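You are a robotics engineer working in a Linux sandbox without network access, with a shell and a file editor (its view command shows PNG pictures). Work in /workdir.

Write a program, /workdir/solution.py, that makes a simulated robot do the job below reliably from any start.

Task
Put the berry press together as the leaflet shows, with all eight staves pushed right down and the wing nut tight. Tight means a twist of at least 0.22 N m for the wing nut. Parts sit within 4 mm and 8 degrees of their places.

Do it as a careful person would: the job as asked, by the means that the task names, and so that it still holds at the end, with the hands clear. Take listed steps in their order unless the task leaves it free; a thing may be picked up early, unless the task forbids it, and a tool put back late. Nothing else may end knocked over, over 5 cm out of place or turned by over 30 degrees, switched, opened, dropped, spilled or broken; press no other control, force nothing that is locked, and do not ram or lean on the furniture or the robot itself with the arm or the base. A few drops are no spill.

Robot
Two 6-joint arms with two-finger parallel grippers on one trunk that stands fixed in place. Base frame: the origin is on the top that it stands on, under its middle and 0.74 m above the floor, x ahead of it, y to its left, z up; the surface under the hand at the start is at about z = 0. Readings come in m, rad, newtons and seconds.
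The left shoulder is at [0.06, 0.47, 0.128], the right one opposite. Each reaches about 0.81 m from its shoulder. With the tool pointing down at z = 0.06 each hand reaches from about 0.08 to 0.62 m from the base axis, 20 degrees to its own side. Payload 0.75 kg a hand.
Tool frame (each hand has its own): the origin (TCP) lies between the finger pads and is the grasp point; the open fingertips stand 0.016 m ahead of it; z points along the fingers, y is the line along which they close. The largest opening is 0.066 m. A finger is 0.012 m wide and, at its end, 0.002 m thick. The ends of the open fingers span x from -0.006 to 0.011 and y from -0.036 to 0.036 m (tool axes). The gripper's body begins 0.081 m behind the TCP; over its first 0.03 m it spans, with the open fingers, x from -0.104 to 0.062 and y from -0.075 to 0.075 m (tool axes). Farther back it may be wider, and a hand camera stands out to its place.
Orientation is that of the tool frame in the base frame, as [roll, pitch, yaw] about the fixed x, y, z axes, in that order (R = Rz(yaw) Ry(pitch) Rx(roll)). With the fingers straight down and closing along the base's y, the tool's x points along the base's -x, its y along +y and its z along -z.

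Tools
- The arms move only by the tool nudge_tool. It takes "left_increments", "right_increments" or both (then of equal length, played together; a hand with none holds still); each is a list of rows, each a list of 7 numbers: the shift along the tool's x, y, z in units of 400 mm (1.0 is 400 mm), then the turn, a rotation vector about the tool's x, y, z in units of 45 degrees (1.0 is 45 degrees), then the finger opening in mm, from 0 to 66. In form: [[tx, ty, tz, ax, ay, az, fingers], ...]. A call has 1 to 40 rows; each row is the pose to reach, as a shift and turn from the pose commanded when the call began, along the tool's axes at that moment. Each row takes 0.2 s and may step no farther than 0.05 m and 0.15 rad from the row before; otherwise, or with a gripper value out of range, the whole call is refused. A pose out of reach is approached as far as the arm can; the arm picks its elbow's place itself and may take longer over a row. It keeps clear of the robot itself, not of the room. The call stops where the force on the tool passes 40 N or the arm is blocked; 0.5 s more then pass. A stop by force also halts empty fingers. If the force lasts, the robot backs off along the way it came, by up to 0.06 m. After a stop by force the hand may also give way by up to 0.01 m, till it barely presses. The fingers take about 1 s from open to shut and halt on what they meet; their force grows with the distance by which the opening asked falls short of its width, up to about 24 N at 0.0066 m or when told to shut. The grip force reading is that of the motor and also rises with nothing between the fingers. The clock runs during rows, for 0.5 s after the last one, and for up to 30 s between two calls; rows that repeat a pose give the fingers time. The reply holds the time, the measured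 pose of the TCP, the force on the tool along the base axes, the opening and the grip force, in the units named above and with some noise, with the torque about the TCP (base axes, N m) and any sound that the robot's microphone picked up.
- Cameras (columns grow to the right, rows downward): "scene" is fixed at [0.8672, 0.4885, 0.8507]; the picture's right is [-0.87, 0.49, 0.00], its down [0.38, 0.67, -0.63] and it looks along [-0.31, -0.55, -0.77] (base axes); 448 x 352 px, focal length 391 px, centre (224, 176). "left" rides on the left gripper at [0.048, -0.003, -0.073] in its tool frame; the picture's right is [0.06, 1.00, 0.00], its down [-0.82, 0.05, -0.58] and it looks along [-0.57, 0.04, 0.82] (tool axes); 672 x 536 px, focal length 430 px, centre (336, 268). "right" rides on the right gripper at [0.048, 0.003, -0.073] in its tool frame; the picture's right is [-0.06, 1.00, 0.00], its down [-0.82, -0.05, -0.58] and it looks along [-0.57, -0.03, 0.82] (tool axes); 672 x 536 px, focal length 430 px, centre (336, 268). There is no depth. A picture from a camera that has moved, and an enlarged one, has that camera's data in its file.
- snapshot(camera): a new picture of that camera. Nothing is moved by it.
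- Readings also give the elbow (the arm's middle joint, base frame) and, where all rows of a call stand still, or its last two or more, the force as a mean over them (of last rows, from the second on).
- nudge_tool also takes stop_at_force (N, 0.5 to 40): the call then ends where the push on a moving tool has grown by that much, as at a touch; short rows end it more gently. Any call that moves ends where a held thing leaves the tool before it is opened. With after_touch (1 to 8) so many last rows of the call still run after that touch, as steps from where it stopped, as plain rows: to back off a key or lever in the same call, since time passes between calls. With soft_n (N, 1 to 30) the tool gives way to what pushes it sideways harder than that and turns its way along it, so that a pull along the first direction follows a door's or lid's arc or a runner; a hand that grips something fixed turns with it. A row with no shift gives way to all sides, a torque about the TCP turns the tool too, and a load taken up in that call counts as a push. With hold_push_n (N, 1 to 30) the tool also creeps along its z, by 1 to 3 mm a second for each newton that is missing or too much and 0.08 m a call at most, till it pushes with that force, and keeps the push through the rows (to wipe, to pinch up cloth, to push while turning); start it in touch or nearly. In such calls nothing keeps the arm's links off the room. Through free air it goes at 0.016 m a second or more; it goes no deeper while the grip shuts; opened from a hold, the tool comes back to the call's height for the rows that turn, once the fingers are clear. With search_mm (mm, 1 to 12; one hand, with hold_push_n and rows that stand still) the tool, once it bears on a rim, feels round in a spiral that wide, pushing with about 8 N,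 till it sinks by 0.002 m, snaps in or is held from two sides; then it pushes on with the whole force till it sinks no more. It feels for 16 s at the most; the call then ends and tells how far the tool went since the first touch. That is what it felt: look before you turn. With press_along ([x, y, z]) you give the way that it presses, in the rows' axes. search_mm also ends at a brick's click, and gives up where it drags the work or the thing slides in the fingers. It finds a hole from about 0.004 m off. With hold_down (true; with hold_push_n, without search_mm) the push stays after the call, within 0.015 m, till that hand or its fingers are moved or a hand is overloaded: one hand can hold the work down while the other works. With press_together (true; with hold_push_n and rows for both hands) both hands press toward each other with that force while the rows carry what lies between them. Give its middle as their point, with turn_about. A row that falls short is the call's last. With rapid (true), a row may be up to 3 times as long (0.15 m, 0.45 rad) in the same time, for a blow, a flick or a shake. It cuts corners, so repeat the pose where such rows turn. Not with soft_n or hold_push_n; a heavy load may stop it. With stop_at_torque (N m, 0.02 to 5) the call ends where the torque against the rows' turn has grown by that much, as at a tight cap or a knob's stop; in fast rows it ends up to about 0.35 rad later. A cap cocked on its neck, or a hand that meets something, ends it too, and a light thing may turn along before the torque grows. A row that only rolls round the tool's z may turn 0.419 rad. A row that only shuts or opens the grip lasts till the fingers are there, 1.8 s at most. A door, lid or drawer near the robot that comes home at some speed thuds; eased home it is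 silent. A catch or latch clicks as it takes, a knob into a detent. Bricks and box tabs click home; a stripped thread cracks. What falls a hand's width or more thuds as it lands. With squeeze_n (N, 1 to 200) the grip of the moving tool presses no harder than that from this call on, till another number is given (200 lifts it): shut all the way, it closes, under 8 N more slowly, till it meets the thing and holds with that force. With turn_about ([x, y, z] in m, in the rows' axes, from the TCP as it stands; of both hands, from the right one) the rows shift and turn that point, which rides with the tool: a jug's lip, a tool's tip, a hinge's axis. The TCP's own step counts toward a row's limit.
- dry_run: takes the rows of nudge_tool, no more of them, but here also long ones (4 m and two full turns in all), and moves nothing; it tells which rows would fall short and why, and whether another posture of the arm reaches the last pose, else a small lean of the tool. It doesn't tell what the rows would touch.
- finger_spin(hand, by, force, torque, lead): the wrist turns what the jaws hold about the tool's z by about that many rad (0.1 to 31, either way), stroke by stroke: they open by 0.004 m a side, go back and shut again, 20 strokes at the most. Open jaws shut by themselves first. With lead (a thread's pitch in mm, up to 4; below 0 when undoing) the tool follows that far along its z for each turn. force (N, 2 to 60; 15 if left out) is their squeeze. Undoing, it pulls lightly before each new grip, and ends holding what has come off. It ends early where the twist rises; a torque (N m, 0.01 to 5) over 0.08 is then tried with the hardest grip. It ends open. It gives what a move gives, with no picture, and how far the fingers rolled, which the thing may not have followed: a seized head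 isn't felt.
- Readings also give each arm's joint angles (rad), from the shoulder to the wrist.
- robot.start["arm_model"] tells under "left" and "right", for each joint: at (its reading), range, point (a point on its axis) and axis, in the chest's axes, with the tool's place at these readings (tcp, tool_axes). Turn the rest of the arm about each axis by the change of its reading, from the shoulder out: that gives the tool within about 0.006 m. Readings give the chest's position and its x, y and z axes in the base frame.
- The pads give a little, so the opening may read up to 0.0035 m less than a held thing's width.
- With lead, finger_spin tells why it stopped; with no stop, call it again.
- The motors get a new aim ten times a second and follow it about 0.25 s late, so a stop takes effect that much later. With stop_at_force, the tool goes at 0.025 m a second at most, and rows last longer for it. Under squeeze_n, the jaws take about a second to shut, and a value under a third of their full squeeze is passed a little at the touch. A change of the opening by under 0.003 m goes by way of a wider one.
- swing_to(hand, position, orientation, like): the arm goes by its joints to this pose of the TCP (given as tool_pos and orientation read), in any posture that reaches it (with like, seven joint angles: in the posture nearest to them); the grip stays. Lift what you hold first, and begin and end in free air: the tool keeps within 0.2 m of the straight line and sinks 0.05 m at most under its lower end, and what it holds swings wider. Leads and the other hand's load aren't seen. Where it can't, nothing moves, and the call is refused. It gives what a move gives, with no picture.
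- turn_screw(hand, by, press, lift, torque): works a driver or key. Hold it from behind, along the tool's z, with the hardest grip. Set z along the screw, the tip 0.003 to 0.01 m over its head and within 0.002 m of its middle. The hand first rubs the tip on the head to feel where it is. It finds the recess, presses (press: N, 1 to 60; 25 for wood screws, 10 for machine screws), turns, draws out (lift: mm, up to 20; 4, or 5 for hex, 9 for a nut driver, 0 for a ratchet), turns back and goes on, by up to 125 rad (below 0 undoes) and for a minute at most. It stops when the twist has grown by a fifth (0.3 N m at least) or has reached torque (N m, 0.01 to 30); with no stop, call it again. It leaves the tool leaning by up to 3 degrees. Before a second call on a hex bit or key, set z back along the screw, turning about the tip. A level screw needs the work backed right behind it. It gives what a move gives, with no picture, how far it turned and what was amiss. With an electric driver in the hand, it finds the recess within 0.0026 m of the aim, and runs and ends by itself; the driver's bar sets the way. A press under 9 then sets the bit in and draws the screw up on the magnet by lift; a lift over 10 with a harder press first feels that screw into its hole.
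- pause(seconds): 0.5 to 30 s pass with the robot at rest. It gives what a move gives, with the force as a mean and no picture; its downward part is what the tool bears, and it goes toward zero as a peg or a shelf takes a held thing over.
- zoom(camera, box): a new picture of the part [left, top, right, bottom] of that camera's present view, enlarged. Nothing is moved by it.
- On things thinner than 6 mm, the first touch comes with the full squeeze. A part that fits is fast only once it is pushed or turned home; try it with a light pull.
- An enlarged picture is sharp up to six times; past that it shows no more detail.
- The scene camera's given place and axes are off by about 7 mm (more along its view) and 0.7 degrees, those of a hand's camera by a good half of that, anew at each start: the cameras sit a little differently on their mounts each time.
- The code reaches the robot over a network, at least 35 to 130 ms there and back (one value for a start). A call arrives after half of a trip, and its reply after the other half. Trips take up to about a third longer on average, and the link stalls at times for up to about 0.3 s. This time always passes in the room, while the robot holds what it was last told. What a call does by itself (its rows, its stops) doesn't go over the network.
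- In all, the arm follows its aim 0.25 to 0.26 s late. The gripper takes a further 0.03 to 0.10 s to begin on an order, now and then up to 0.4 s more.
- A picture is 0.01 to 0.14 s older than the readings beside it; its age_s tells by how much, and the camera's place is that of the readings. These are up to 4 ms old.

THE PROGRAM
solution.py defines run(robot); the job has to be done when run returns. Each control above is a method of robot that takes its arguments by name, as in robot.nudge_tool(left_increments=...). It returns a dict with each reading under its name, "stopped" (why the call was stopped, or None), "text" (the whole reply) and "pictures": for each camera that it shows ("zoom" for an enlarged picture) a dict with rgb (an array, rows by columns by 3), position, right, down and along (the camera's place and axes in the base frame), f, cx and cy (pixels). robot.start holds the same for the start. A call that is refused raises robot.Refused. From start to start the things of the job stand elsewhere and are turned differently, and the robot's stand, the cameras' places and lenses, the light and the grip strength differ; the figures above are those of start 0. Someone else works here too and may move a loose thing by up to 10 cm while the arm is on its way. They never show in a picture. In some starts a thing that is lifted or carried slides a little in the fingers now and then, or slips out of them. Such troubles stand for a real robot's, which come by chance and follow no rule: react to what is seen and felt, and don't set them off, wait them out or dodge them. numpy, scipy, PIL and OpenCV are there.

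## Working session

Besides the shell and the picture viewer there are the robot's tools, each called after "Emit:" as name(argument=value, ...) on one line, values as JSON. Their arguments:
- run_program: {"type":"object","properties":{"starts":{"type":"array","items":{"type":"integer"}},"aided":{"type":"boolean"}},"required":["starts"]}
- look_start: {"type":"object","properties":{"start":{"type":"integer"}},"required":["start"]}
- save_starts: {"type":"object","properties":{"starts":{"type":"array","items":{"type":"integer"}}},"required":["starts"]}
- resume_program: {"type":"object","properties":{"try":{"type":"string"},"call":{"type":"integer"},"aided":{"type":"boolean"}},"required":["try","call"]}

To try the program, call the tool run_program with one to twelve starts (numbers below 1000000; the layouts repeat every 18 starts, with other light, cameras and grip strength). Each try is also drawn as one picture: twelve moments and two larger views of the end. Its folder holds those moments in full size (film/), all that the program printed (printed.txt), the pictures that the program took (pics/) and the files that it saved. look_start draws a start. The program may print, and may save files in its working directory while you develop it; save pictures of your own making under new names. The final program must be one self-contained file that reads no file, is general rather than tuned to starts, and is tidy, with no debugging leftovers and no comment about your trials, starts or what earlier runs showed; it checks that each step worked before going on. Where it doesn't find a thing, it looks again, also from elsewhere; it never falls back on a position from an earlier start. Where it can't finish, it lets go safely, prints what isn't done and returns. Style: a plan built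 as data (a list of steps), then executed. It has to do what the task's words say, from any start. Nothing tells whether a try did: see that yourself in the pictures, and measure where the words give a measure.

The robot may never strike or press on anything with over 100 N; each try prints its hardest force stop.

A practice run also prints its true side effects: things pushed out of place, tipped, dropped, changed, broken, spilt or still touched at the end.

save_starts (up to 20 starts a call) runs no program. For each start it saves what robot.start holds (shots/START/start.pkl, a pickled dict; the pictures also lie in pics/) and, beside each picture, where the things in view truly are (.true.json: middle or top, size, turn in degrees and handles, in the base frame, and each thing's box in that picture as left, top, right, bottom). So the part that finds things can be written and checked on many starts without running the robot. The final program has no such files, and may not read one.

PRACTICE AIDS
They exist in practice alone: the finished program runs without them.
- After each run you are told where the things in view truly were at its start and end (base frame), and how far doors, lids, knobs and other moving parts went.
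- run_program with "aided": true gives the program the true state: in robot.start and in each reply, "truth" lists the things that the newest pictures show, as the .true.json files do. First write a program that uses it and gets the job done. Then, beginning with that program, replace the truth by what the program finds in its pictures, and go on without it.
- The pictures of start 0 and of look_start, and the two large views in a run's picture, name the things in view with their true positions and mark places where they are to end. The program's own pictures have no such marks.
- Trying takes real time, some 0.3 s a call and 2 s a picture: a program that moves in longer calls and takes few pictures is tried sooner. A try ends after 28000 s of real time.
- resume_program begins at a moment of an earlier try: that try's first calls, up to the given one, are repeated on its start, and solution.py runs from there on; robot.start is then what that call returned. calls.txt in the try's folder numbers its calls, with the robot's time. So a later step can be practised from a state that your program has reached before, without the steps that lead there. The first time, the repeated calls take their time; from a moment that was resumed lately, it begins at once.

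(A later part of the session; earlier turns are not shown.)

```bash
cd /workdir; sed -n 1,400p src/k_assembly.py
```

```text
# ---------------------------------------------------------------- putting the press together

WORKING_REACH = 0.475
ROLL_END = 2.8
TIGHT = 0.33                  # N m as read, which includes the wrist's friction
MOST_SLANT = {CAGE: 4 * DEG, TUBE: 4 * DEG, NUT: 4 * DEG, PLATE: 31 * DEG, BLOCK: 31 * DEG, COLLAR: 31 * DEG}


@dataclass(eq=False)
class Seat:
    """Where a part belongs: a pose in the frame of the pan or the cage."""
    kind: Kind
    base: Kind
    local: np.ndarray
    entry: float              # how high above its seat it meets the mouth that it has to go into or over
    thing: Thing = None
    hold: tuple = None        # the tool's pose in the part's frame as it was let go, and the pinch
    twist: float = 0.0        # the most that the part has borne there


def on_spindle(kind, bottom, yaw=0.0):
    return Seat(kind, PAN, shift(z=bottom + kind.height(UPRIGHT)) @ turn(EZ, yaw), SPINDLE_TOP - bottom)


def in_slot(number):
    return Seat(STAVE, CAGE, turn(EZ, number * np.pi / 4) @ shift(SLOT_RADIUS, 0, 10 * MM), 60 * MM)


def to_segment(points, a, b):
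    """How far points lie from the way from a to b, seen from above."""
    points, way = (points - a)[..., :2], (b - a)[:2]
    return np.linalg.norm(points - np.clip(points @ way / (way @ way + 1e-9), 0, 1)[..., None] * way, axis=-1)


class Assembly(Handling):
    def __init__(self, robot):
        super().__init__(robot)
        self.pan, self.cage = self.all(PAN)[0], self.all(CAGE)[0]
        self.helper, self.builder = self.arms
        self.site = self.meeting = None

    def loose(self, kind=None):
        return [t for t in self.things if not t.fitted and t is not self.pan and kind in (None, t.kind)]

    def survey(self):
        """Finds the parts, and learns how each hand truly stands."""
        self.find_board()
        for arm in self.arms:
            self.rest(arm)
        self.discover(self.mosaic(self.cells()), self.scene, self.cells(), self.things)
        staves = [t.position for t in self.all(STAVE) if t.found]
        if not staves or not self.pan.found:
            self.search([self.pan, self.all(STAVE)[0]])
            staves = [t.position for t in self.all(STAVE) if t.found]
        self.helper, self.builder = sorted(self.arms, key=lambda arm: norm(arm.shoulder - np.mean(staves, 0)))
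        for arm, place in ((self.helper, np.mean(staves, 0)), (self.builder, self.pan.position + 0.1 * self.builder.side * EY)):
            view = self.inspect(arm, place * [1, 1, 0], landmarks=5)
            if view:
                self.discover(view, arm.camera, self.cells(place, 0.2), self.things)
            self.rest(arm)
        self.search(self.things)

    # ---- room to work

    def standing(self, thing):
        """What a hand has to mind as it gets a thing, the arms aside."""
        return self.obstacles(thing, *self.arms)

    def hinders(self, kind, points, site):
        """Whether a thing with these points would be in the way of the pan, or of a hand beside the press."""
        start, spout = self.pan.position, self.pan.pose[:3, :3] @ [0, -0.09, 0]
        for offset, radius, height in ((0 * spout, PAN_RADIUS + 10 * MM, 0), (spout, 35 * MM, 32 * MM)):
            way = to_segment(points, start + offset, site + offset)
            nearing = way < to_segment(points, start + offset, start + offset) - 2 * MM
            if ((way < radius) & nearing & (points[:, 2] > height)).any():
                return True
        return kind is not CAGE and norm((points.mean(0) - site)[:2]) < 0.15

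    def is_gettable(self, thing, obstacles, arms=None):
        return any(next(free_grasps(arm, thing, obstacles, lambda g: release_pose(thing.kind, g.held) is not None, (24, 24, 48)), None)
                   for arm in arms or self.arms)

    def choose_site(self):
        """A place on the board where the builder reaches all round the press, and what must be moved beforehand."""
        options, leaflet = [], Obstacles([(LEAFLET, self.leaflet)], self.board.pose)
        for x, y in itertools.product(np.arange(-0.09, 0.091, 0.015), np.arange(-0.33, 0.331, 0.015)):
            site = apply(self.board.pose, [x, y, BOARD_TOP])
            if 0.36 < norm((site - self.builder.shoulder)[:2]) < WORKING_REACH:
                blockers = [t for t in self.loose() if self.hinders(t.kind, apply(t.pose, t.shape.corners), site)]
                cramped = sum(not self.works_at(self.builder, site + [*p, 0.07], leaflet) for p in circle(0.06, 6))
                cost = 0.5 * norm(site - self.pan.position) + 0.12 * len(blockers) + 1.5 * max(0, 0.22 - abs(site[1]))
                options.append((cost + 0.5 * cramped, site, blockers))
        late = [t for t in self.loose() if t.kind not in (STAVE, CAGE) and self.is_gettable(t, leaflet)]
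        choices, is_movable = [], functools.cache(lambda thing: self.is_gettable(thing, self.standing(thing)))
        for _, self.site, blockers in sorted(options, key=lambda option: option[0])[:80:3]:
            if all(self.free_spots(thing, self.builder) for thing in blockers):
                later = Obstacles([(PRESS, shift(*self.site)), (LEAFLET, self.leaflet)], self.board.pose)
                blockers += [t for t in late if t not in blockers and not self.is_gettable(t, later)]
                movable = list(filter(is_movable, blockers))
                choices.append((len(blockers) - len(movable), self.site, movable))
                if len(movable) == len(blockers):
                    break
        if not choices:
            raise Trouble("there is no room to work in")
        _, self.site, movable = min(choices, key=lambda choice: choice[0])
        return sorted(movable, key=lambda thing: -thing.shape.radius)

    def works_at(self, arm, spot, obstacles):
        """Whether an arm has the reach and the room to point straight down at a spot."""
        T = pose(spot + 0.03 * EZ, turn(EZ, heading_of(spot - arm.shoulder)) @ pose(axes=DOWN))
        joints = [arm.joints_for(moved(T, rise * EZ), 0.1) for rise in (0, STAND_OFF)]
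        return all(q is not None for q in joints) and obstacles.gap(arm.bodies(joints[0])[3:]) > 12 * MM

    def free_spots(self, thing, taker):
        """Level places [(cost, point)] with room round them; the best are where the taker reaches from straight above."""
        radius = {CAGE: 66 * MM, TUBE: 13 * MM}.get(thing.kind, thing.shape.radius)
        grid = np.array([[x, y, 0] for x in np.arange(-0.42, 0.14, 0.015) for y in np.arange(-0.54, 0.55, 0.015)])
        spots = apply(self.board.pose, grid[np.abs(grid[:, 1]) + radius < 0.575])
        reaches = np.linalg.norm((spots - taker.shoulder)[:, :2], axis=1)
        outside, obstacles = beyond_board(self.board.pose, spots), self.standing(thing)
        others = obstacles.points
        gaps = KDTree(others[:, :2]).query(spots[:, :2])[0] - radius
        tall = KDTree(others[others[:, 2] > 0.08, :2]).query(spots[:, :2])[0]
        usable = (reaches > 0.17 + radius) & (gaps > 18 * MM) & ((outside > radius + 0.01) | (outside < -0.5 * radius - 0.012))
        to_site = np.linalg.norm(spots - self.site, axis=1)
        costs = (0.5 * np.linalg.norm(spots - thing.position, axis=1) + 0.3 * to_site + 4 * np.maximum(0, 0.055 - gaps)
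                 + 3 * np.maximum(0, 0.13 - tall) + 3 * np.maximum(0, 0.33 - reaches) + 2 * np.maximum(0, reaches - 0.54)
                 + sum(0.5 * (np.linalg.norm((spots - p)[:, :2], axis=1) < 0.04) for p in thing.left_at))
        ring = np.c_[circle(radius + 6 * MM, 12), np.full(12, 0.05)]
        free = [k for k in np.argsort(costs) if usable[k] and not self.hinders(thing.kind, spots[k] + ring, self.site)]
        for rank, k in enumerate(free):
            if rank > 150 or not self.works_at(taker, spots[k], obstacles):
                costs[k] += 0.2 + 1.5 * to_site[k]
        return [(costs[k], spots[k] + EZ * self.level(spots[k])) for k in sorted(free, key=lambda k: costs[k])]

    def table_plan(self, arm, thing, held, width, spots, suits=lambda goal: True, leeway=0.0):
        """The best (cost, pose) in which an arm that holds a thing like this can let go of it at one of the spots."""
        way, obstacles = release_pose(thing.kind, held), self.standing(thing)
        if way is None:
            return None
        reach = 0.6 + HAND * norm((way @ held)[:2, 2])
        way = moved(way, self.fallen_flat(thing.kind, way)[:3, 3] * [-1, -1, 0])

        def goals(spacing):
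            near = []
            for cost, p in spots:
                if len(near) < 14 and norm((p - arm.shoulder)[:2]) < reach - 0.025 and all(norm(p - n) > spacing for _, n in near):
                    near.append((cost, p))
            return [(3 * cost + arm.balks_near(p, 0.08), shift(*p + EZ * (thing.kind.height(way) + 3 * MM)) @ turn(EZ, yaw) @ way)
                    for cost, p in near for yaw in np.arange(24) * 15 * DEG]

        def fits(goal, bodies):
            beyond = [arm.joints_for(T, 0.05) for T in (goal @ held @ shift(z=-STAND_OFF), moved(goal @ held, 0.042 * EZ))]
            return (obstacles.gap(bodies) > 9 * MM - leeway and obstacles.gap([(thing.shape, goal)]) > 12 * MM - leeway
                    and obstacles.height(bodies) > -leeway
                    and all(q is not None and obstacles.gap(arm.bodies(q, width)) > 9 * MM - leeway for q in beyond)
                    and not self.hinders(thing.kind, apply(goal, thing.shape.corners), self.site) and suits(goal))

        plans = (best_goal(arm, held, width + 14 * MM, goals(spacing), (0, 0.042), fits) for spacing in (25 * MM, 80 * MM))
        return next(filter(None, plans), None)

    def set_aside(self, arm, taker):
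        """Puts what an arm holds on the table so that the taker can get at it, if need be by way of the taker's hand."""
        thing, checks = arm.held, itertools.count()

        def suits(goal):
            there = SimpleNamespace(kind=thing.kind, shape=thing.shape, pose=self.fallen_flat(thing.kind, goal))
            return next(checks) < 12 and self.is_gettable(there, self.standing(thing), [taker])

        task = arm, thing, inv(thing.local), arm.hold.width, self.free_spots(thing, taker)
        plan = self.table_plan(*task, suits)
        if plan is None and arm is self.helper and taker is self.builder and not taker.held and self.hand_over():
            self.rest(arm)
            return self.set_aside(taker, taker)
        plan = plan or self.table_plan(*task) or self.table_plan(*task, leeway=6 * MM)
        if plan is None and arm.source is None:
            raise Trouble(f"there is no place to put the {thing.kind.name} down")
        self.put_down(arm, plan[1] if plan else arm.source @ thing.local)

    def empty_hands(self, arms):
        for arm in arms:
            if arm.held:
                self.set_aside(arm, self.builder)

    def relay(self, thing, taker):
        """Moves a thing towards where the taker gets it from straight above, the right way up and out of the way."""
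        spots, options = self.free_spots(thing, taker), []
        for arm in self.arms:
            tried = set()

            def style(grasp):
                return round(slant(thing.kind, grasp.held) / (15 * DEG)), grasp.held[2, 0] > 0

            for grasp in free_grasps(arm, thing, self.standing(thing),
                                     lambda g: style(g) not in tried and release_pose(thing.kind, g.held) is not None):
                tried.add(style(grasp))
                plan = self.table_plan(arm, thing, grasp.held, grasp.pinch.width, spots)
                if plan:
                    on_its_side = abs(plan[1][2, :3] @ thing.kind.rests[0][2, :3]) < 0.5
                    options.append((plan[0] + 0.5 * grasp.cost + 3 * on_its_side, arm, grasp))
        if not options:
            return self.push(thing)
        _, arm, grasp = min(options, key=lambda option: option[0])
        self.make_way(arm)
        self.pick(arm, thing, grasp)
        self.set_aside(arm, taker)

    def pushing_poses(self, arm, thing, path, obstacles):
        """Poses that lead the shut fingertips down and along a path beside a thing, as upright as can be; or None."""
        outward, own = heading_of(path[0] - arm.shoulder), Obstacles([thing.body], None)
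        points = np.c_[np.array(path)[:, :2], np.full(len(path), self.level(np.array(path), -8 * MM).max() + 3 * MM)]
        points = np.vstack([points[0] + HOVER * EZ, points])
        for pitch, swing in itertools.product(np.arange(10, 65, 3) * DEG, np.array([0, 12, -12, 24, -24, 45, -45, 70, -70]) * DEG):
            tool = turn(EZ, outward + swing) @ turn(EY, -pitch) @ pose(axes=DOWN) @ shift(-PAD_MIDDLE, 0, -FINGER_TIP)
            poses = [moved(tool, point + 6 * MM * np.sin(pitch) * EZ) for point in points]
            joints = list(itertools.takewhile(lambda q: q is not None, (arm.joints_for(T, 0.02) for T in poses)))
            if (len(joints) == len(poses) and own.gap(hand_bodies(poses[1], 0)) > 3 * MM
                    and all(self.clearance(arm, q, obstacles, 0) > 2 * MM for q in joints[1::3])):
                return poses
        return None

    def push_plan(self, thing):
        """The arm and the stroke that best bring a thing to where it can be taken hold of."""
        obstacles, options = self.standing(thing), []
        outside = max(beyond_board(self.board.pose, thing.position), -thing.shape.radius) + 8 * MM
        strokes = [(path, poses[-1], slanted) for path, poses, slanted in pushes(thing.kind, thing.pose)
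                   if beyond_board(self.board.pose, poses[-1][:3, 3]) < outside
                   and all(obstacles.gap([(thing.shape, T)]) > 3 * MM and obstacles.height([(thing.shape, T)]) > -3 * MM
                           for T in poses[4::3])]
        for arm in self.arms:
            ranked = sorted((stretch(arm, thing.kind, end) + 0.01 * abs(slanted), k) for k, (path, end, slanted) in enumerate(strokes)
                            if norm(path[1] - arm.shoulder) < 0.79)
            tried = ((cost, self.pushing_poses(arm, thing, strokes[k][0], obstacles), strokes[k][1]) for cost, k in sample(ranked, 120))
            for cost, poses, end in itertools.islice((plan for plan in tried if plan[1]), 16):
                is_enough = self.is_gettable(SimpleNamespace(kind=thing.kind, shape=thing.shape, pose=end), obstacles)
                options.append((cost - is_enough, arm, poses, end))
                if is_enough:
                    break
        if not options:
            raise Trouble(f"neither hand can get at the {thing.kind.name}")
        return min(options, key=lambda option: option[0])[1:]

    def push(self, thing):
        """Slides a thing that no hand can take hold of along with the shut fingertips."""
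        arm, poses, end = self.push_plan(thing)
        start = thing.position
        self.make_way(arm)
        arm.opening = 30 * MM
        vantages = [poses[0] @ shift(z=-back) for back in (0.04, 0.02, 0)]
        self.travel(arm, next(vantage for vantage in vantages if arm.joints_for(vantage, 0.01) is not None))
        if not self.sight(arm, thing) or norm(thing.position - start) > 8 * MM:
            raise Trouble(f"the {thing.kind.name} is not where it was")
        arm.set_opening(0)
        poses = [moved(T, (thing.position - start) * [1, 1, 0]) for T in poses]
        goals = [q for a, b in itertools.pairwise(poses) for q in arm.line(a, b, 4 * MM)]
        self.travel(arm, poses[0])
        arm.follow(goals, free=False)
        self.withdraw(arm, HOVER * EZ - 0.04 * poses[0][:3, 2], HOVER * EZ)
        thing.put(end, spread_of(np.array([6, 6, 1]) * MM, np.array([1, 1, 12]) * DEG))
        arm.set_opening(30 * MM)
        self.sight(arm, thing)

    def towing_poses(self, arm, end, heading):
        """Poses that point one way and hold the spindle while the pan slides to an end; None if there are none."""
        obstacles, poses, last = self.standing(self.pan), [], 0
        for place in np.linspace(self.pan.position, end, 8):
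            for pitch in sorted(np.arange(20, 80, 2) * DEG, key=lambda pitch: abs(pitch - last)):
                axes = turn(EZ, heading) @ turn(EY, -pitch) @ pose(axes=DOWN)
                T = shift(*place) @ tool_at(SPINDLE, axes[:3, 2], axes[:3, 1])
                q = arm.joints_for(T, 0.08)
                if q is not None and abs(q[3]) < 1.7 and obstacles.gap(arm.bodies(q, 45 * MM)) > 9 * MM:
                    break
            else:
                return None
            poses.append(T)
            last = pitch
        return poses

    def tow(self, arm, poses):
        """Slides the pan along by its spindle."""
        pan, start = self.pan, self.pan.position
        self.make_way(arm)
        arm.opening = 45 * MM
        self.travel(arm, poses[0] @ shift(z=-STAND_OFF), poses[0][:3, 2])
        if not self.sight(arm, pan) or norm(pan.position - start) > 20 * MM:
            raise Trouble("the pan is not where it was")
        self.close_in(arm, moved(poses[0], pan.position - start))
        arm.set_opening(0)
        if arm.width < 6 * MM:
            raise Trouble("the fingers missed the spindle")
        grip = apply(inv(arm.pose), pan.position + SPINDLE.centre)
        goals = [q for a, b in itertools.pairwise([arm.pose_at(arm.goal), *poses[1:]]) for q in arm.line(a, b)]
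        for _ in range(4):
            arm.follow(goals + goals[-1:], free=False)
            short = (poses[-1][:3, 3] - arm.position) * [1, 1, 0]
            if not 10 * MM < norm(short) < 60 * MM or arm.joints_for(moved(arm.pose_at(arm.goal), short)) is None:
                break
            goals = arm.onward(0.8 * short)
        arm.relax()
        stands = pose([*apply(arm.pose, grip)[:2], BOARD_TOP], pan.pose)
        arm.set_opening(45 * MM)
        self.withdraw(arm, -0.07 * arm.pose[:3, 2])
        pan.put(stands, spread_of(np.array([4, 4, 0.3]) * MM, np.array([0.3, 0.3, 15]) * DEG))
        self.rest(arm)
        pan.found = False
        self.search([pan])

    def bring_pan(self):
        """Clears the way and slides the pan to the site; where the builder cannot get at it, the helper brings it nearer."""
        self.empty_hands(self.arms)
        self.search(self.things)
        for thing in self.choose_site():
            self.search([thing])
            self.relay(thing, self.builder)
        if self.pan_is_near():
            return
        start, swings = self.pan.position, np.array([-8, 0, *range(10, 81, 10)]) * DEG
        for arm, share in [(self.builder, 1)] + [(self.helper, share) for share in (0.6, 0.45, 0.3, 0.15)]:
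            for heading in heading_of(start - arm.shoulder) - arm.side * swings:
                poses = self.towing_poses(arm, start + share * (self.site - start), heading)
                if poses:
                    return self.tow(arm, poses)
        raise Trouble("the pan is out of reach")

    def pan_is_near(self):
        return self.pan.found and norm((self.pan.position - self.site)[:2]) < 20 * MM

    # ---- getting a part into the builder's hand

    def base_of(self, seat):
        return self.all(seat.base)[0]

    def seat_plan(self, seat, thing, held, width):
        """The best of the seat's equal poses for a thing held like this, and how far above it the hand must let go."""
        base, obstacles = self.base_of(seat).pose, self.standing(thing)
        top = SPINDLE_TOP - PAN_FLOOR + 5 * MM if seat.kind is CAGE else seat.entry
        for drop in np.array({TUBE: (12, 16, 20, 24), CAGE: (0, 4, 6, 8), NUT: (6,)}.get(seat.kind, (0,))) * MM:
            goals = [(0, moved(base @ seat.local @ like, drop * EZ)) for like in seat.kind.likes()]
            goals = [(cost, goal) for cost, goal in goals if (goal @ held)[2, 2] < (-0.985 if seat.kind is NUT else -0.7)]
            plan = best_goal(self.builder, held, width + 7 * MM, goals, (0, top + 25 * MM - drop),
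                             lambda _, bodies: obstacles.gap(bodies) > 1.2 * MM)
            if plan:
                return inv(base) @ moved(plan[1], -drop * EZ), drop
        return None

    def direct_grasp(self, seat, thing):
        upright = free_grasps(self.builder, thing, self.standing(thing), lambda g: slant(thing.kind, g.held) < MOST_SLANT[thing.kind])
        return next((g for g in itertools.islice(upright, 30) if self.seat_plan(seat, thing, g.held, g.pinch.width)), None)

    def fetch(self, seat):
        """Gets a part for the seat into the builder's hand, by way of the table if it must."""
        self.empty_hands([self.helper])
        self.search(self.loose(seat.kind))
        thing = min(self.loose(seat.kind), key=lambda t: norm(t.position - self.builder.shoulder))
        for _ in range(5):
            self.search([thing])
            grasp = self.direct_grasp(seat, thing)
            if grasp:
                self.make_way(self.builder)
                return self.pick(self.builder, thing, grasp)
            self.relay(thing, self.builder)
        raise Trouble(f"the {thing.kind.name} cannot be taken the right way")

    def make_out(self, view, arm, swing=2 * DEG):
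        """Learns how the held thing lies in the fingers; if that is not to be seen, the thing goes back on the table."""
        thing = arm.held
        if not self.see_held(view, arm, swing) and not self.see_held(arm.snapshot(), arm):
            self.set_aside(arm, self.helper if thing.kind is STAVE else self.builder)
            raise Trouble(f"the {thing.kind.name} was not to be made out in the fingers")

    def meeting_poses(self, held, taken):
        """Poses for a thing between the hands, with the builder's tool slanting down to it from its own side."""
        across = -self.builder.side
        side = unit(cross(held[:3, 2], taken[:3, 2]))
        for heading, tilt in itertools.product(np.array([45, 65, 85]) * DEG, np.array([40, 50]) * DEG):
            along = np.array([np.cos(heading) * np.sin(tilt), across * np.sin(heading) * np.sin(tilt), -np.cos(tilt)])
            level = unit(cross(along, EZ))
            axes = np.c_[along, level, cross(along, level)] @ np.array([taken[:3, 2], side, cross(taken[:3, 2], side)])
            for roll in (0, 0.35, -0.35, np.pi, np.pi + 0.35, np.pi - 0.35):
                turned = rot(along * roll) @ axes
                if turned[2] @ held[:3, 2] < -0.4:
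                    for x, y, z in itertools.product(np.arange(0.38, 0.59, 0.04), np.arange(-0.12, 0.13, 0.04), (0.12, 0.16, 0.2)):
                        yield pose([x, across * y, z], turned)

    def meeting_plan(self, thing, held, width):
        """Where the helper can hold a thing out, and the builder's pose and pinch on it; the last place used is liked best."""
        room, ways = self.standing(thing), ways_to_take(thing.kind, held, width)
        for batch in (ways[:2], ways[2:10:2], ways[10:60:8]):
            options = []
            for spot, taken in batch:
                for T in self.meeting_poses(held, taken):
                    joints = [self.helper.joints_for(T @ held, 0.15)]
                    joints += [self.builder.joints_for(T @ taken @ shift(z=-back), 0.15) for back in (0, STAND_OFF) if joints[0] is not None]
                    if all(q is not None for q in joints):
                        strain = sum(0.4 * abs(q[3]) + 3 * max(0, 0.55 - q[4]) + 0.1 * abs(q[5]) + 3 * max(0, 0.8 - q[2]) for q in joints)
                        familiar = 0 if self.meeting is None else 5 * norm(T[:3, 3] - self.meeting)
                        options.append((strain + 5 * T[2, 3] + familiar, T, taken, spot, joints))
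            for _, T, taken, spot, joints in sorted(options, key=lambda option: option[0])[:400]:
```

```bash
cd /workdir; sed -n 400,780p src/k_assembly.py; cat src/l_plan.py
```

```text
            for _, T, taken, spot, joints in sorted(options, key=lambda option: option[0])[:400]:
                postures = [arm.bodies(q, 40 * MM) for arm, q in zip((self.helper, self.builder, self.builder), joints)]
                if all(min(room.gap(bodies), room.height(bodies)) > 22 * MM for bodies in postures):
                    return T, taken, spot
        return None

    def hand_over(self):
        """The helper holds out what it has, and the builder takes it; False if the two hands cannot meet on it."""
        giver, taker, thing = self.helper, self.builder, self.helper.held
        plan = self.meeting_plan(thing, inv(thing.local), giver.hold.width)
        if plan is None:
            return False
        T, taken, spot = plan
        self.meeting = T[:3, 3]
        self.travel(giver, T @ inv(thing.local))
        self.make_out(self.look(giver, landmarks=0), giver)
        taker.opening = spot.width + 18 * MM
        self.travel(taker, thing.pose @ taken @ shift(z=-STAND_OFF), (thing.pose @ taken)[:3, 2])
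        if not self.see(taker.snapshot(), taker.camera, thing, 0.42, [spread_of(2 * MM, 4 * DEG)]):
            self.withdraw(taker, -STAND_OFF * taker.pose[:3, 2])
            raise Trouble(f"the {taker.name} hand does not see the {thing.kind.name} that is held out")
        self.close_in(taker, thing.pose @ taken)
        self.shut_on(taker, thing, spot)
        giver.held = None
        giver.set_opening(giver.hold.width + 18 * MM)
        self.withdraw(giver, -0.06 * giver.pose[:3, 2])
        self.see_held(taker.snapshot(), taker)
        return True

    def fetch_stave(self):
        """The helper picks a stave up and holds it out, and the builder takes it by its end."""
        giver = self.helper
        if not giver.held:
            if not any(t.found for t in self.loose(STAVE)):
                self.search(self.loose(STAVE)[:1])
            staves = sorted((t for t in self.loose(STAVE) if t.found),
                            key=lambda t: norm(t.position - giver.shoulder) + giver.balks_near(t.position, 45 * MM))
            for stave in staves:
                grasps = free_grasps(giver, stave, self.standing(stave), lambda g: g.held[2, 0] * g.pinch.centre[2] < 0, (120, 120, 120))
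                grasp = next((g for g in itertools.islice(grasps, 6) if self.meeting_plan(stave, g.held, g.pinch.width)), None)
                if grasp:
                    break
            else:
                self.relay(staves[0], giver)
                raise Trouble("a stave had to be moved first")
            self.pick(giver, stave, grasp)
        if not self.hand_over():
            self.set_aside(giver, giver)
            raise Trouble("the stave cannot be handed over as it is held")

    # ---- fitting a part

    def see_press(self, view, camera, without=()):
        """Learns where the press stands, from its pan, its cage and the topmost of the parts on its spindle."""
        parts = [t for t in self.things if (t.fitted or t is self.pan) and t not in without]
        marks = [t for t in parts if t.kind in (PAN, CAGE)]
        marks += sorted((t for t in parts if t.kind not in (PAN, CAGE, STAVE)), key=lambda t: t.position[2])[-2:]
        slips = [spread_of(np.array([size, size, 0]) * MM, np.array([0, 0, size]) * DEG) for size in (1.5, 7)]
        self.see(view, camera, self.pan, 0.36, slips, parts, learn=False)
        return any([self.see(view, camera, mark, 0.4, group=[t for t in parts if t is mark or t.parent is mark is self.cage])
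                    for mark in marks])

    def poses_aside(self, arm, distance):
        """Free poses that lie so far beside the tool, and a little above it."""
        obstacles = self.obstacles(arm, arm.held)
        sides = [moved(arm.pose_at(arm.goal), np.r_[offset, 20 * MM]) for offset in circle(distance, 8)]
        return [T for T in sides if arm.joints_for(T, 0.05) is not None and self.clearance(arm, arm.must_reach(T), obstacles) > 10 * MM]

    def peer(self, arm):
        """Looks at the press from the side on which the held part hides the least of it, and comes back."""
        here, sides, view = arm.pose_at(arm.goal), self.poses_aside(arm, 75 * MM), arm.snapshot()
        marks = [t.body for t in (self.pan, self.cage) if t.fitted or t is self.pan]

        def shown(T):
            view.camera = T @ arm.camera.local
            hand = hand_bodies(T, arm.width) + [(arm.held.shape, T @ arm.held.local)]
            return sum(len(visible_edges(view, *mark, hand + marks)[0]) for mark in marks)

        if not sides:
            return False
        self.travel(arm, max(sides, key=shown))
        if not self.see_press(arm.snapshot(), arm.camera):
            return False
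        self.travel(arm, here)
        return True

    def look_aside(self, arm):
        """Looks at the held part away from the cage, whose edges may pass for its own."""
        sides = self.poses_aside(arm, 50 * MM)
        if sides:
            self.travel(arm, max(sides, key=lambda T: norm(T[:3, 3] - self.pan.position)))
            self.make_out(arm.snapshot(), arm, 3 * DEG)

    def above(self, seat, local, rise):
        """The pose of the builder's tool that has the held part so high above its seat."""
        return moved(self.base_of(seat).pose @ local @ inv(self.builder.held.local), rise * EZ)

    def line_up(self, seat, local, rise):
        """Brings the held part to hover straight above its seat."""
        arm, thing = self.builder, self.builder.held
        for _ in range(3):
            view = arm.snapshot()
            self.make_out(view, arm, (0.5 if seat.kind is STAVE else 2) * DEG)
            if not self.see_press(view, arm.camera) and not self.peer(arm):
                self.rest(arm)
                self.pan.found = False
                raise Trouble("the press is not where it was")
            T = self.above(seat, local, rise)
            foot = apply(inv(arm.pose), thing.position - EZ * thing.kind.height(UPRIGHT))
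            miss = arm.miss(T, foot, EZ)
            arm.settle(T, -EZ, foot, 0.8 * MM)
            if miss < 4 * MM:
                return

    def lower(self, distance, pace):
        arm = self.builder
        goals = arm.onward(-distance * EZ, pace)
        arm.follow(goals + goals[-1:], free=False)

    def rise_of(self, seat, thing):
        return thing.position[2] - (self.base_of(seat).pose @ seat.local)[2, 3]

    def stir(self, seat, rise, widths):
        """Leads the hand round in ever wider circles while it presses on, until the held part has sunk below a rise."""
        arm, thing = self.builder, self.builder.held
        middle, last = arm.pose_at(arm.goal), 0
        for width in widths:
            if self.rise_of(seat, thing) < rise:
                break
            ring = np.c_[circle(1, 9), np.zeros(9)] * np.linspace((last + width) / 2, width, 9)[:, None] * MM
            arm.follow([arm.must_reach(moved(middle, offset)) for offset in ring], free=False)
            last = width
        if last:
            arm.follow([arm.must_reach(middle)] * 2, free=False)
        return self.rise_of(seat, thing) < rise

    def push_home(self, seat, local, drop, attempt):
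        """Lowers the lined-up part into its mouth and on down; False if it catches or jams."""
        thing, is_stave = self.builder.held, seat.kind is STAVE
        self.lower(self.rise_of(seat, thing) - seat.entry + 9 * MM, 3 * MM)
        if seat.kind is NUT:
            return self.stir(seat, seat.entry - 2.5 * MM, (2.5, 4)) and self.start_thread(seat)
        if not self.stir(seat, max(seat.entry - 4.5 * MM, drop), (3, 4.5, 6, 7.5)[:1 + attempt // 2 if is_stave else 4]):
            return False
        if is_stave:
            self.lower(11 * MM, 5.5 * MM)
            if self.rise_of(seat, thing) > seat.entry - 13 * MM:
                return False
        self.lower(self.rise_of(seat, thing) - drop + 4 * MM, 7 * MM)
        self.stir(seat, drop + 2.5 * MM, (3, 5))
        beside = norm((thing.position - (self.base_of(seat).pose @ local)[:3, 3])[:2])
        return self.rise_of(seat, thing) < drop + 9 * MM and beside < 7 * MM

    def insert(self, seat, local, drop):
        """Gets the held part to its seat; whenever it catches, it is drawn out, looked at afresh and lined up anew.

        If that does not help, it goes back on the table, to be taken differently.
        """
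        arm, thing = self.builder, self.builder.held
        for attempt in range(5):
            self.line_up(seat, local, seat.entry + 6 * MM)
            if self.push_home(seat, local, drop, attempt):
                return
            self.withdraw(arm, (self.above(seat, local, seat.entry + 15 * MM) - arm.pose_at(arm.goal))[2, 3] * EZ)
            if seat.kind is STAVE:
                self.look_aside(arm)
                self.travel(arm, self.above(seat, local, seat.entry + 13 * MM))
        self.withdraw(arm, (SPINDLE_TOP - PAN_FLOOR if seat.kind is CAGE else 20 * MM) * EZ)
        self.set_aside(arm, self.helper if seat.kind is STAVE else arm)
        raise Trouble(f"the {thing.kind.name} does not go in")

    def take_back(self, seat):
        """Takes hold again of a part that is not well seated, and draws it out."""
        arm, thing, (held, spot) = self.builder, seat.thing, seat.hold
        arm.opening = spot.width + 9 * MM
        self.travel(arm, thing.pose @ held @ shift(z=-0.6 * STAND_OFF), (thing.pose @ held)[:3, 2])
        self.see(arm.snapshot(), arm.camera, thing)
        self.close_in(arm, thing.pose @ held)
        self.shut_on(arm, thing, spot)
        seat.thing, thing.fitted = None, False
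        self.withdraw(arm, (seat.entry + 18 * MM - self.rise_of(seat, thing)) * EZ)

    def fit_part(self, seat):
        arm = self.builder
        self.find_press()
        if self.is_seated(seat):
            return
        if seat.thing:
            self.take_back(seat)
        if not arm.held:
            self.fetch_stave() if seat.kind is STAVE else self.fetch(seat)
        thing, base = arm.held, self.base_of(seat)
        plan = self.seat_plan(seat, thing, inv(thing.local), arm.hold.width)
        if plan is None:
            self.set_aside(arm, self.helper if seat.kind is STAVE else arm)
            raise Trouble(f"the {thing.kind.name} cannot be fitted as it is held")
        local, drop = plan
        if seat.kind is NUT:
            local = local @ turn(EZ, ROLL_END - arm.side * arm.must_reach(self.above(seat, local, seat.entry))[5])
        if seat.kind is CAGE and norm((thing.position - base.position)[:2]) > 15 * MM:
            self.travel(arm, self.above(seat, local, SPINDLE_TOP - PAN_FLOOR + 12 * MM))
            arm.follow(arm.line(arm.pose_at(arm.goal), self.above(seat, local, seat.entry + 20 * MM), 15 * MM))
        elif seat.kind is not CAGE:
            self.travel(arm, self.above(seat, local, seat.entry + 13 * MM))
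        seat.hold = inv(thing.local), arm.hold
        try:
            self.insert(seat, local, drop)
            seat.hold = inv(thing.local), arm.hold
            self.let_go(arm, 7 * MM if seat.kind is not NUT else 14 * MM, base)
        except Slip as slip:
            print(f"{slip} above its seat")
        seat.thing, thing.fitted, thing.found = thing, True, True
        doubt = spread_of(np.array([1.2, 1.2, 1]) * MM, np.array([1.5, 1.5, 3]) * DEG)
        thing.put(thing.pose if seat.kind is NUT else base.pose @ local, doubt, base)
        self.withdraw(arm, EZ * max(0.045, SPINDLE_TOP + 0.045 - arm.position[2] if seat.kind is not STAVE else 0))

    def find_press(self):
        """Finds the pan anew, with all that is in it, if it was not where it should be."""
        if self.pan.found:
            return
        parts = [t for t in self.things if t.fitted]
        try:
            for part in parts:
                part.found = False
            self.search([self.pan])
        finally:
            for part in parts:
                part.found = True
        if not parts and norm((self.pan.position - self.site)[:2]) > 30 * MM:
            self.bring_pan()

    def misfit(self, seat):
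        """How far a fitted part is beside and above its place, and how far it is tilted and turned in all."""
        off = inv(seat.local) @ seat.thing.local
        turned = min(norm(rotvec(off @ like)) for like in seat.kind.likes(120))
        return norm(off[:2, 3]), off[2, 3], angle_between(off[:3, 2] * np.sign(off[2, 2]), EZ), turned

    def sits_well(self, seat):
        beside, above, tilt, turned = self.misfit(seat)
        if seat.kind is NUT:
            return beside < 3 * MM and above < seat.entry - 2 * MM and tilt < 5 * DEG
        return beside < 3.6 * MM and above < 2.5 * MM and turned < 6.5 * DEG and (seat.kind is not CAGE or tilt < 2 * DEG)

    def is_seated(self, seat):
        """Looks at a fitted part, from elsewhere too if need be; one that is not to be seen there counts as lost."""
        arm, thing, is_there = self.builder, seat.thing, False
        if thing is None:
            return False
        slips = [spread_of(np.array([1, 1, 2]) * MM * size, np.array([1.5, 1.5, 3]) * DEG * size) for size in (1.5, 4)]
        slips.append(spread_of(np.array([2 * MM, 2 * MM, seat.entry / 2]), 3 * DEG))
        for again in (False, True):
            view = self.inspect(arm, thing.position) if again else arm.snapshot()
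            if view:
                self.see_press(view, arm.camera, [thing])
            if view and self.see(view, arm.camera, thing, 0.45, slips):
                is_there = True
                if self.sits_well(seat):
                    return True
        if not is_there:
            seat.thing, thing.fitted, thing.found = None, False, False
            thing.attach(None)
        return False

    # ---- the wing nut

    def twist(self, angle, pace=0.125, **options):
        """Turns the held nut clockwise about its own axis; returns whether the twist rose."""
        arm = self.builder
        start = arm.pose_at(arm.goal)
        axis = apply(start, arm.held.local[:3, 3])
        angles = np.linspace(0, angle, 2 + int(abs(angle) / pace))[1:]
        goals = [arm.must_reach(shift(*axis) @ turn(EZ, -a) @ shift(*-axis) @ start) for a in angles]
        return arm.follow(goals + goals[-1:], free=False, **options)["stopped"]

    def roll_left(self):
        return ROLL_END + self.builder.side * self.builder.goal[5]

    def start_thread(self, seat):
        """Gives the nut its first turn on the spindle's end; returns whether it has sunk over it."""
        arm, nut = self.builder, self.builder.held
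        self.twist(self.roll_left(), stop_at_torque=0.25)
        self.see_held(arm.snapshot(), arm)
        return self.rise_of(seat, nut) < seat.entry - 3 * MM and norm((nut.position - self.pan.position)[:2]) < 5 * MM

    def grip_nut(self, nut):
        """Turns the open hand back as far as it can, and takes the nut by its body, between the wings."""
        arm = self.builder
        centre = apply(nut.pose, NUT_BODY.centre)
        grips = []
        for yaw in np.r_[-24:25:6, 156:205:6] * DEG:
            across = rot(EZ * (heading_of(nut.pose[:, 1]) + yaw)) @ EX
            T = shift(*centre - NUT_BODY.centre) @ tool_at(NUT_BODY, -EZ, across)
            q = arm.joints_for(T)
            if q is not None and abs(q[5]) < ROLL_END:
                grips.append((-arm.side * q[5] + 0.01 * abs(wrap(yaw, np.pi)), T, q))
        if not grips:
            raise Trouble("the wing nut is out of reach")
        _, T, q = min(grips, key=lambda grip: grip[0])
        arm.opening = NUT_BODY.width + 14 * MM
        if norm((arm.position - T[:3, 3])[:2]) < 12 * MM and arm.in_step:
            arm.roll_to(q[5])
        else:
            self.travel(arm, moved(T, 40 * MM * EZ))
        self.close_in(arm, T)
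        self.shut_on(arm, nut, replace(NUT_BODY, across=nut.pose[:3, :3].T @ T[:3, 1]))

    def release_nut(self, seat):
        arm, nut = self.builder, seat.thing
        stands = pose([*self.pan.position[:2], nut.position[2]], turn(EZ, heading_of(nut.pose[:, 0])))
        arm.held = None
        arm.set_opening(NUT_BODY.width + 14 * MM)
        nut.put(stands, spread_of(np.array([0.3, 0.3, 1]) * MM, np.array([0.5, 0.5, 4]) * DEG), self.pan)
        self.withdraw(arm, 42 * MM * EZ)
        view = arm.snapshot()
        self.see_press(view, arm.camera, [nut])
        self.see(view, arm.camera, nut, 0.4, [spread_of(np.array([0, 0, size]) * MM, np.array([0, 0, 8 * size]) * DEG) for size in (1, 4)])

    def snug(self, seat):
        """Adds to the twist by small steps until it is ample, or the wrist turns on without it."""
        arm = self.builder
        start = arm.q[5]
        for _ in range(12):
            self.twist(0.022)
            seat.twist = max(seat.twist, arm.wrench[5])
            if seat.twist > 1.2 * TIGHT or abs(arm.q[5] - start) > 0.15:
                break
        arm.relax()

    def screw_down(self, seat):
        """Runs the nut down stroke by stroke, slowly as it nears the collar, and tightens it."""
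        arm, nut = self.builder, seat.thing
        if arm.held:
            self.release_nut(seat)
        for _ in range(20):
            if self.is_tight(seat):
                return
            pace = 0.05 if self.rise_of(seat, nut) < 2.8 * MM else 0.125
            self.grip_nut(nut)
            with suppress(Slip):
                self.lower(2 * MM, 2 * MM)
                if self.twist(self.roll_left(), pace, stop_at_torque=0.2) and self.rise_of(seat, nut) < 4 * MM:
                    self.snug(seat)
            self.release_nut(seat)
        raise Trouble("it does not come tight")

    def is_tight(self, seat):
        return seat.twist > TIGHT and self.rise_of(seat, seat.thing) < 3 * MM

    # ---- troubles, and the end

    def recover(self):
        """Notes what has left the fingers, takes empty hands out of the way, and looks at the table again."""
        for arm in self.arms:
            with suppress(Trouble):
                arm.set_opening(arm.opening)
            with suppress(Trouble):
                if not arm.held:
                    arm.set_opening(max(arm.opening, 12 * MM))
                    self.rest(arm)
        self.take_stock()

    def stand_back(self):
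        """Lets go of whatever is still in the fingers, where it is safe, and folds both arms away."""
        for arm in self.arms:
            if arm.held and arm.held.fitted:
                self.let_go(arm, 14 * MM, self.pan)
                self.withdraw(arm, 45 * MM * EZ)
        self.empty_hands(self.arms)
        for arm in (self.builder, self.helper):
            self.rest(arm)

    def hands_are_clear(self):
        return all(not arm.held and self.clearance(arm, arm.q, self.obstacles(arm)) > 5 * MM for arm in self.arms)


# ---------------------------------------------------------------- the plan

@dataclass
class Step:
    name: str
    do: Callable
    worked: Callable
    arguments: tuple = ()


def make_plan():
    nut = on_spindle(NUT, PAN_FLOOR + 126 * MM)
    seats = [("the cage", Seat(CAGE, PAN, shift(z=PAN_FLOOR + 30 * MM), 10 * MM))]
    seats += [(f"stave {number + 1}", in_slot(number)) for number in range(8)]
    seats += [("the drain tube", on_spindle(TUBE, PAN_FLOOR)),
              ("the pressing plate", on_spindle(PLATE, PAN_FLOOR + 50 * MM)),
              ("the lower block", on_spindle(BLOCK, PAN_FLOOR + 84 * MM)),
              ("the upper block", on_spindle(BLOCK, PAN_FLOOR + 100 * MM, np.pi / 2)),
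              ("the thrust collar", on_spindle(COLLAR, PAN_FLOOR + 116 * MM)),
              ("the wing nut", nut)]
    return [Step("find the parts", Assembly.survey, lambda job: all(thing.found for thing in job.things)),
            Step("bring the pan within reach", Assembly.bring_pan, Assembly.pan_is_near),
            *[Step(f"fit {name}", Assembly.fit_part, Assembly.is_seated, (seat,)) for name, seat in seats],
            Step("tighten the wing nut", Assembly.screw_down, Assembly.is_tight, (nut,)),
            Step("take the hands away", Assembly.stand_back, Assembly.hands_are_clear)]


def carry_out(job, step, tries=8):
    for _ in range(tries):
        try:
            step.do(job, *step.arguments)
            if step.worked(job, *step.arguments):
                return True
            print(f"{step.name}: not right yet")
        except (Trouble, ValueError) as trouble:
            print(f"{step.name}: {trouble}")
            job.recover()
    return False


def run(robot):
    job, plan = Assembly(robot), make_plan()
    for number, step in enumerate(plan):
        if not carry_out(job, step):
            carry_out(job, plan[-1], 2)
            print("Not done:", "; ".join(left.name for left in plan[number:-1]) or step.name)
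            return
    print("The press is together and the wing nut is tight.")
```

```bash
cd /workdir; cat src/h_world.py
```

```text
# ---------------------------------------------------------------- the table and what is on it

KIT = {PAN: 1, CAGE: 1, STAVE: 8, TUBE: 1, PLATE: 1, BLOCK: 2, COLLAR: 1, NUT: 1}
SURE_MATCH = {PAN: 0.4, CAGE: 0.45, STAVE: 0.6, TUBE: 0.56, PLATE: 0.5, BLOCK: 0.62, COLLAR: 0.65, NUT: 0.5}


class Obstacles:
    """Points on everything that a moving arm must keep off, and the board and table under them."""

    def __init__(self, bodies, board):
        self.points = np.vstack([apply(T, shape.skin) for shape, T in bodies])
        self.board = board

    def gap(self, bodies, far=0.03):
        centre = bodies[0][1][:3, 3]
        near = self.points[np.abs(self.points - centre).max(1) < 0.26]
        return min(shape.distance(T, self.points if shape in LINKS else near, far) for shape, T in bodies)

    def height(self, bodies):
        points = np.vstack([apply(T, shape.skin) for shape, T in bodies if shape not in LINKS])
        points = points[points[:, 2] < points[:, 2].min() + BOARD_TOP]
        return min(points[:, 2].min(), np.maximum(beyond_board(self.board, points), points[:, 2] - BOARD_TOP).min())


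class World:
    def __init__(self, robot):
        self.robot, self.belief = robot, Belief()
        self.arms = [Arm(robot, self.belief, name) for name in ("left", "right")]
        self.overview = View.of(robot.start["pictures"]["scene"])
        self.scene = Frame(self.belief, None, self.overview.camera,
                           spread_of(np.array([7, 7, 11]) * MM, 0.7 * DEG, self.overview.camera))
        self.board = Frame(self.belief, None, np.eye(4), np.zeros((6, 6)))
        self.leaflet = np.eye(4)
        self.things = [Thing(self.belief, kind) for kind, number in KIT.items() for _ in range(number)]

    def all(self, kind):
        return [thing for thing in self.things if thing.kind is kind]

    def bodies(self, without=()):
        """Everything known but the board, less some things and arms."""
        bodies = [thing.body for thing in self.things if thing.found and thing not in without]
        return bodies + [b for arm in self.arms if arm not in without for b in arm.bodies()] + [(LEAFLET, self.leaflet)]

    def obstacles(self, *without):
        return Obstacles(self.bodies(without), self.board.pose)

    def level(self, points, inset=0.0):
        return BOARD_TOP * (beyond_board(self.board.pose, points) < -inset)

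    # ---- pictures

    def zoom(self, point, size):
        """An enlarged picture from the scene camera of so large a neighbourhood of a point."""
        view = self.overview
        view.camera = self.scene.pose
        whole = np.array([view.width, view.height])
        box = np.round(whole * np.clip(size * view.f / norm(point - view.eye) / view.height, 1 / 6, 1))
        low = np.clip(np.round(view.project(point) - box / 2), 0, whole - box)
        return self.enlarged(low, low + box)

    def enlarged(self, low, high):
        reply = self.robot.zoom(camera="scene", box=[int(x) for x in (*low, *high)])
        view = View.of(reply["pictures"]["zoom"])
        view.camera = self.scene.pose
        return view

    def mosaic(self, places, times=4):
        """One large picture of the places, made of enlarged ones."""
        small = self.overview
        small.camera = self.scene.pose
        size = np.array([small.width, small.height])
        rgb = cv2.resize(small.rgb, None, fx=times, fy=times, interpolation=cv2.INTER_CUBIC)
        mask = np.ones(rgb.shape[:2], bool)
        pixels = small.project([p + [*corner, z] for p in places for corner in centred(CELL, CELL) / 1.5 for z in (0, 0.05)])
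        for tile in np.unique(pixels[small.shows(pixels)] * times // size, axis=0).astype(int):
            (u, v), (width, height) = tile * size, size
            picture = self.enlarged(tile * size // times, (tile + 1) * size // times).rgb
            rgb[v:v + height, u:u + width] = cv2.resize(picture, (int(width), int(height)))
            mask[v + 3:v + height - 3, u + 3:u + width - 3] = False
        return View(rgb, small.f * times, (small.centre + 0.5) * times - 0.5, self.scene.pose, mask)

    # ---- learning from pictures

    def doubt(self, camera, frame):
        """How the frame's pose, as the camera sees it, depends on the belief's errors."""
        return frame.rates() - carry(camera.position, frame.position) @ camera.rates()

    def match(self, view, camera, frame, bodies, others, slack=0.0, guess=np.zeros(6)):
        """Fits bodies that move with a frame to a view, within the doubt about that frame and some slack."""
        view.camera = camera.pose
        rates, ray = self.doubt(camera, frame), frame.position - view.eye
        across = 0.12 * MM + 0.25 * norm(ray) / view.f
        noise = spread_of(np.array([across, across, 0.005 * norm(ray)]), across / bodies[0][0].radius, aligning(EZ, ray))
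        before = rates @ self.belief.spread @ rates.T + noise + slack
        found = fit(view, bodies, frame.position, before, others, guess)
        return replace(found, score=found.score * (found.count >= 30), before=before)

    def learn(self, camera, frame, found):
        self.belief.absorb(self.doubt(camera, frame), found.before, found.step, 0.997 * found.spread + 0.003 * found.before)

    def observe(self, view, camera, frame, bodies, others, slack=0.0, least=0.42):
        """Learns from a match if it is good enough."""
        found = self.match(view, camera, frame, bodies, others, slack)
        if found.score >= least:
            self.learn(camera, frame, found)
        return found.score >= least

    def see(self, view, camera, thing, least=0.42, slips=(), group=None, learn=True):
        """Learns where a thing is, by itself or by a group of things that move with it.

        Slips are the spreads, small to large, by which it may have moved; a move has to match clearly better.
        """
        group = group or [thing] + [other for other in self.things if other.parent is thing and thing.kind is CAGE]
        scene = view, camera, thing, [t.body for t in group], self.bodies(group)
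        best, moved_by = self.match(*scene), np.zeros((6, 6))
        for number, slip in enumerate(slips):
            if number == 0 or best.score < least + 0.08:
                other = self.match(*scene, slip)
                if other.score > best.score + 0.04:
                    best, moved_by = other, slip
        if best.score >= least and (learn or moved_by.any()):
            thing.loosen(moved_by)
            self.learn(camera, thing, best)
        return best.score >= least

    def in_sight(self, view, without=()):
        """The things that stand in a view, the nearest first."""
        things = [t for t in self.things if t.found and t not in without and t.parent not in self.arms
                  and (t.position - view.eye) @ view.camera[:3, 2] > 0.03 and view.shows(view.project([t.position]), 20)[0]]
        return sorted(things, key=lambda t: norm(t.position - view.eye))

    def look(self, arm, without=(), landmarks=2):
        """A picture from a hand, with that hand's pose set right by the things that show in it."""
        view = arm.snapshot()
        if not arm.fingers_seen:
            arm.fingers_seen = self.see_fingers(view, arm)
        things = self.in_sight(view, without)
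        if things:
            rates = self.doubt(arm.camera, things[0])[:3]
            if np.trace(rates @ self.belief.spread @ rates.T) > (7 * MM) ** 2:
                bodies = [t.body for t in things] + [(BOARD, self.board.pose)]
                self.observe(view, arm.camera, things[0], bodies, self.bodies(things), spread_of(1.5 * MM, 0.5 * DEG), 0.3)
        for thing in [t for t in things if not t.fitted or t.kind is CAGE][:landmarks]:
            self.see(view, arm.camera, thing, 0.55)
        view.camera = arm.camera.pose
        return view

    def see_fingers(self, view, arm):
        """Learns how a hand's camera sits on its mount, if both fingers show clearly."""
        scene = view, arm.camera, arm, hand_bodies(arm.pose, arm.width)[:2], [], spread_of(0.4 * MM, 0.3 * DEG)
        best = self.match(*scene)
        for offset in (0 * EZ, *(sign * 8 * MM * axis for axis in view.camera[:3, 1:3].T for sign in (1, -1))):
            best = max(best, self.match(*scene, best.step + np.r_[offset, 0, 0, 0]), key=lambda match: match.score)
        if best.score > 0.67:
            self.learn(arm.camera, arm, best)
        return best.score > 0.67

    def ground(self, thing):
        """Learns from the fact that a loose thing rests on the board or the table."""
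        T = thing.pose
        up = max((sign * T[:3, :3] @ rest[2, :3] for rest in thing.kind.rests for sign in (1, -1)), key=lambda v: v[2])
        if thing.kind.fold == 0 and abs(T[2, 2]) < 0.7:
            up = unit(EZ - T[2, 2] * T[:3, 2])
        edge = abs(beyond_board(self.board.pose, thing.position))
        tilt = rotvec(aligning(up, EZ))
        if norm(tilt) < (12 if edge > thing.shape.radius else 4) * DEG and edge > 12 * MM:
            drop = self.level(thing.position) + thing.kind.height(rot(tilt) @ T[:3, :3]) - T[2, 3]
            self.belief.measure(thing.rates()[2:5], np.r_[drop, tilt[:2]], [0.3 * MM, 0.3 * DEG, 0.3 * DEG])
        else:
            skin = apply(T, thing.shape.skin)
            self.belief.measure(thing.rates()[2:3], np.r_[(self.level(skin, 5 * MM) - skin[:, 2]).max()], [2.5 * MM])

    # ---- finding things

    def find_board(self):
        """Finds the board ahead of the robot and the leaflet behind it, in the scene camera's picture."""
        view, hands = self.overview, [b for arm in self.arms for b in arm.bodies()]

        def best(shape, guesses, spread):
            view.camera = self.scene.pose
            fits = [(fit(view, [(shape, T)], T[:3, 3], spread, hands), T) for T in guesses]
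            match, T = max(fits, key=lambda pair: pair[0].score * pair[0].count ** 0.3)
            if match.score < 0.3:
                raise Trouble("the board and the leaflet are not to be seen")
            T = nudged(T, match.step)
            return pose([*T[:2, 3], 0], turn(EZ, heading_of(T[:, 0])))

        guesses = [shift(x, y) for x in np.arange(0.42, 0.63, 0.04) for y in np.arange(-0.1, 0.11, 0.05)]
        board = best(BOARD, guesses, spread_of(np.array([20, 25, 10]) * MM, np.array([0.6, 0.6, 2.5]) * DEG))
        self.board.put(board, spread_of(np.array([30, 30, 0.1]) * MM, np.array([0.02, 0.02, 2]) * DEG))
        self.observe(view, self.scene, self.board, [(BOARD, board)], hands, least=0.3)
        guesses = [self.board.pose @ shift(-0.23, y) for y in np.arange(-0.16, 0.17, 0.08)]
        self.leaflet = best(LEAFLET, guesses, spread_of(np.array([15, 30, 1]) * MM, np.array([0.3, 0.3, 6]) * DEG))

    def cells(self, centre=None, within=0.0):
        """The middles of the squares in which the table is searched."""
        board = self.board.pose
        places = apply(board, [[x, y, 0] for x in (np.arange(5) - 2.75) * CELL for y in (np.arange(10) - 4.5) * CELL])
        places[:, 2] = (BOARD_TOP + self.level(places, 0.03)) / 2
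        if centre is not None:
            places = places[np.abs(places - centre)[:, :2].max(1) < within + CELL / 2]
        return list(places)

    def discover(self, view, camera, places, things, leniency=0.0):
        """Searches places in a view for those of the things that are not found yet."""
        for large in (True, False, False):
            missing = [t for t in things if not t.found and (t.kind.twins > 1) == large]
            if not missing:
                continue
            view.camera = camera.pose
            known = self.bodies()
            wanted = {kind: sum(t.kind is kind for t in missing) for kind in dict.fromkeys(t.kind for t in missing)}
            matches = spot(covered(view, known), wanted, self.board.pose, places, known)
            taken = [outline_of(view, *t.body) for t in self.in_sight(view) if t.kind.twins == 1]
            seen_from, count = view.camera, len(taken)
            for score, kind, T in sorted(matches, key=lambda m: -m[0] - 3 * m[1].shape.radius):
                thing = next((t for t in missing if t.kind is kind and not t.found), None)
                view.camera = seen_from
                outline = outline_of(view, kind.shape, T)
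                T = camera.pose @ inv(seen_from) @ T
                wedged = kind is STAVE and self.obstacles(*self.arms).gap([(kind.shape, T)]) < 4 * MM
                if (thing and score > SURE_MATCH[kind] + (0.05 if wedged else -leniency)
                        and all(shared(outline, other) < 0.45 for other in taken)):
                    taken.append(outline)
                    self.note(view, camera, thing, T)
            if len(taken) == count and not large:
                return

    def note(self, view, camera, thing, T):
        """Takes a thing as found at T in a view."""
        view.camera, ray = camera.pose, T[:3, 3] - camera.position
        if thing.kind is PAN and thing.seen:
            T = best_twin(view, PAN, T, self.bodies(), board_tint(view, self.board.pose), thing.pose)
        thing.put(T, spread_of(np.array([3 * MM, 3 * MM, 3 * MM + 0.01 * norm(ray)]), 4 * DEG, aligning(EZ, ray)), camera)
        thing.attach(None)
        thing.seen = thing.found = True
        self.see(view, camera, thing, 0.3)
        self.ground(thing)
```

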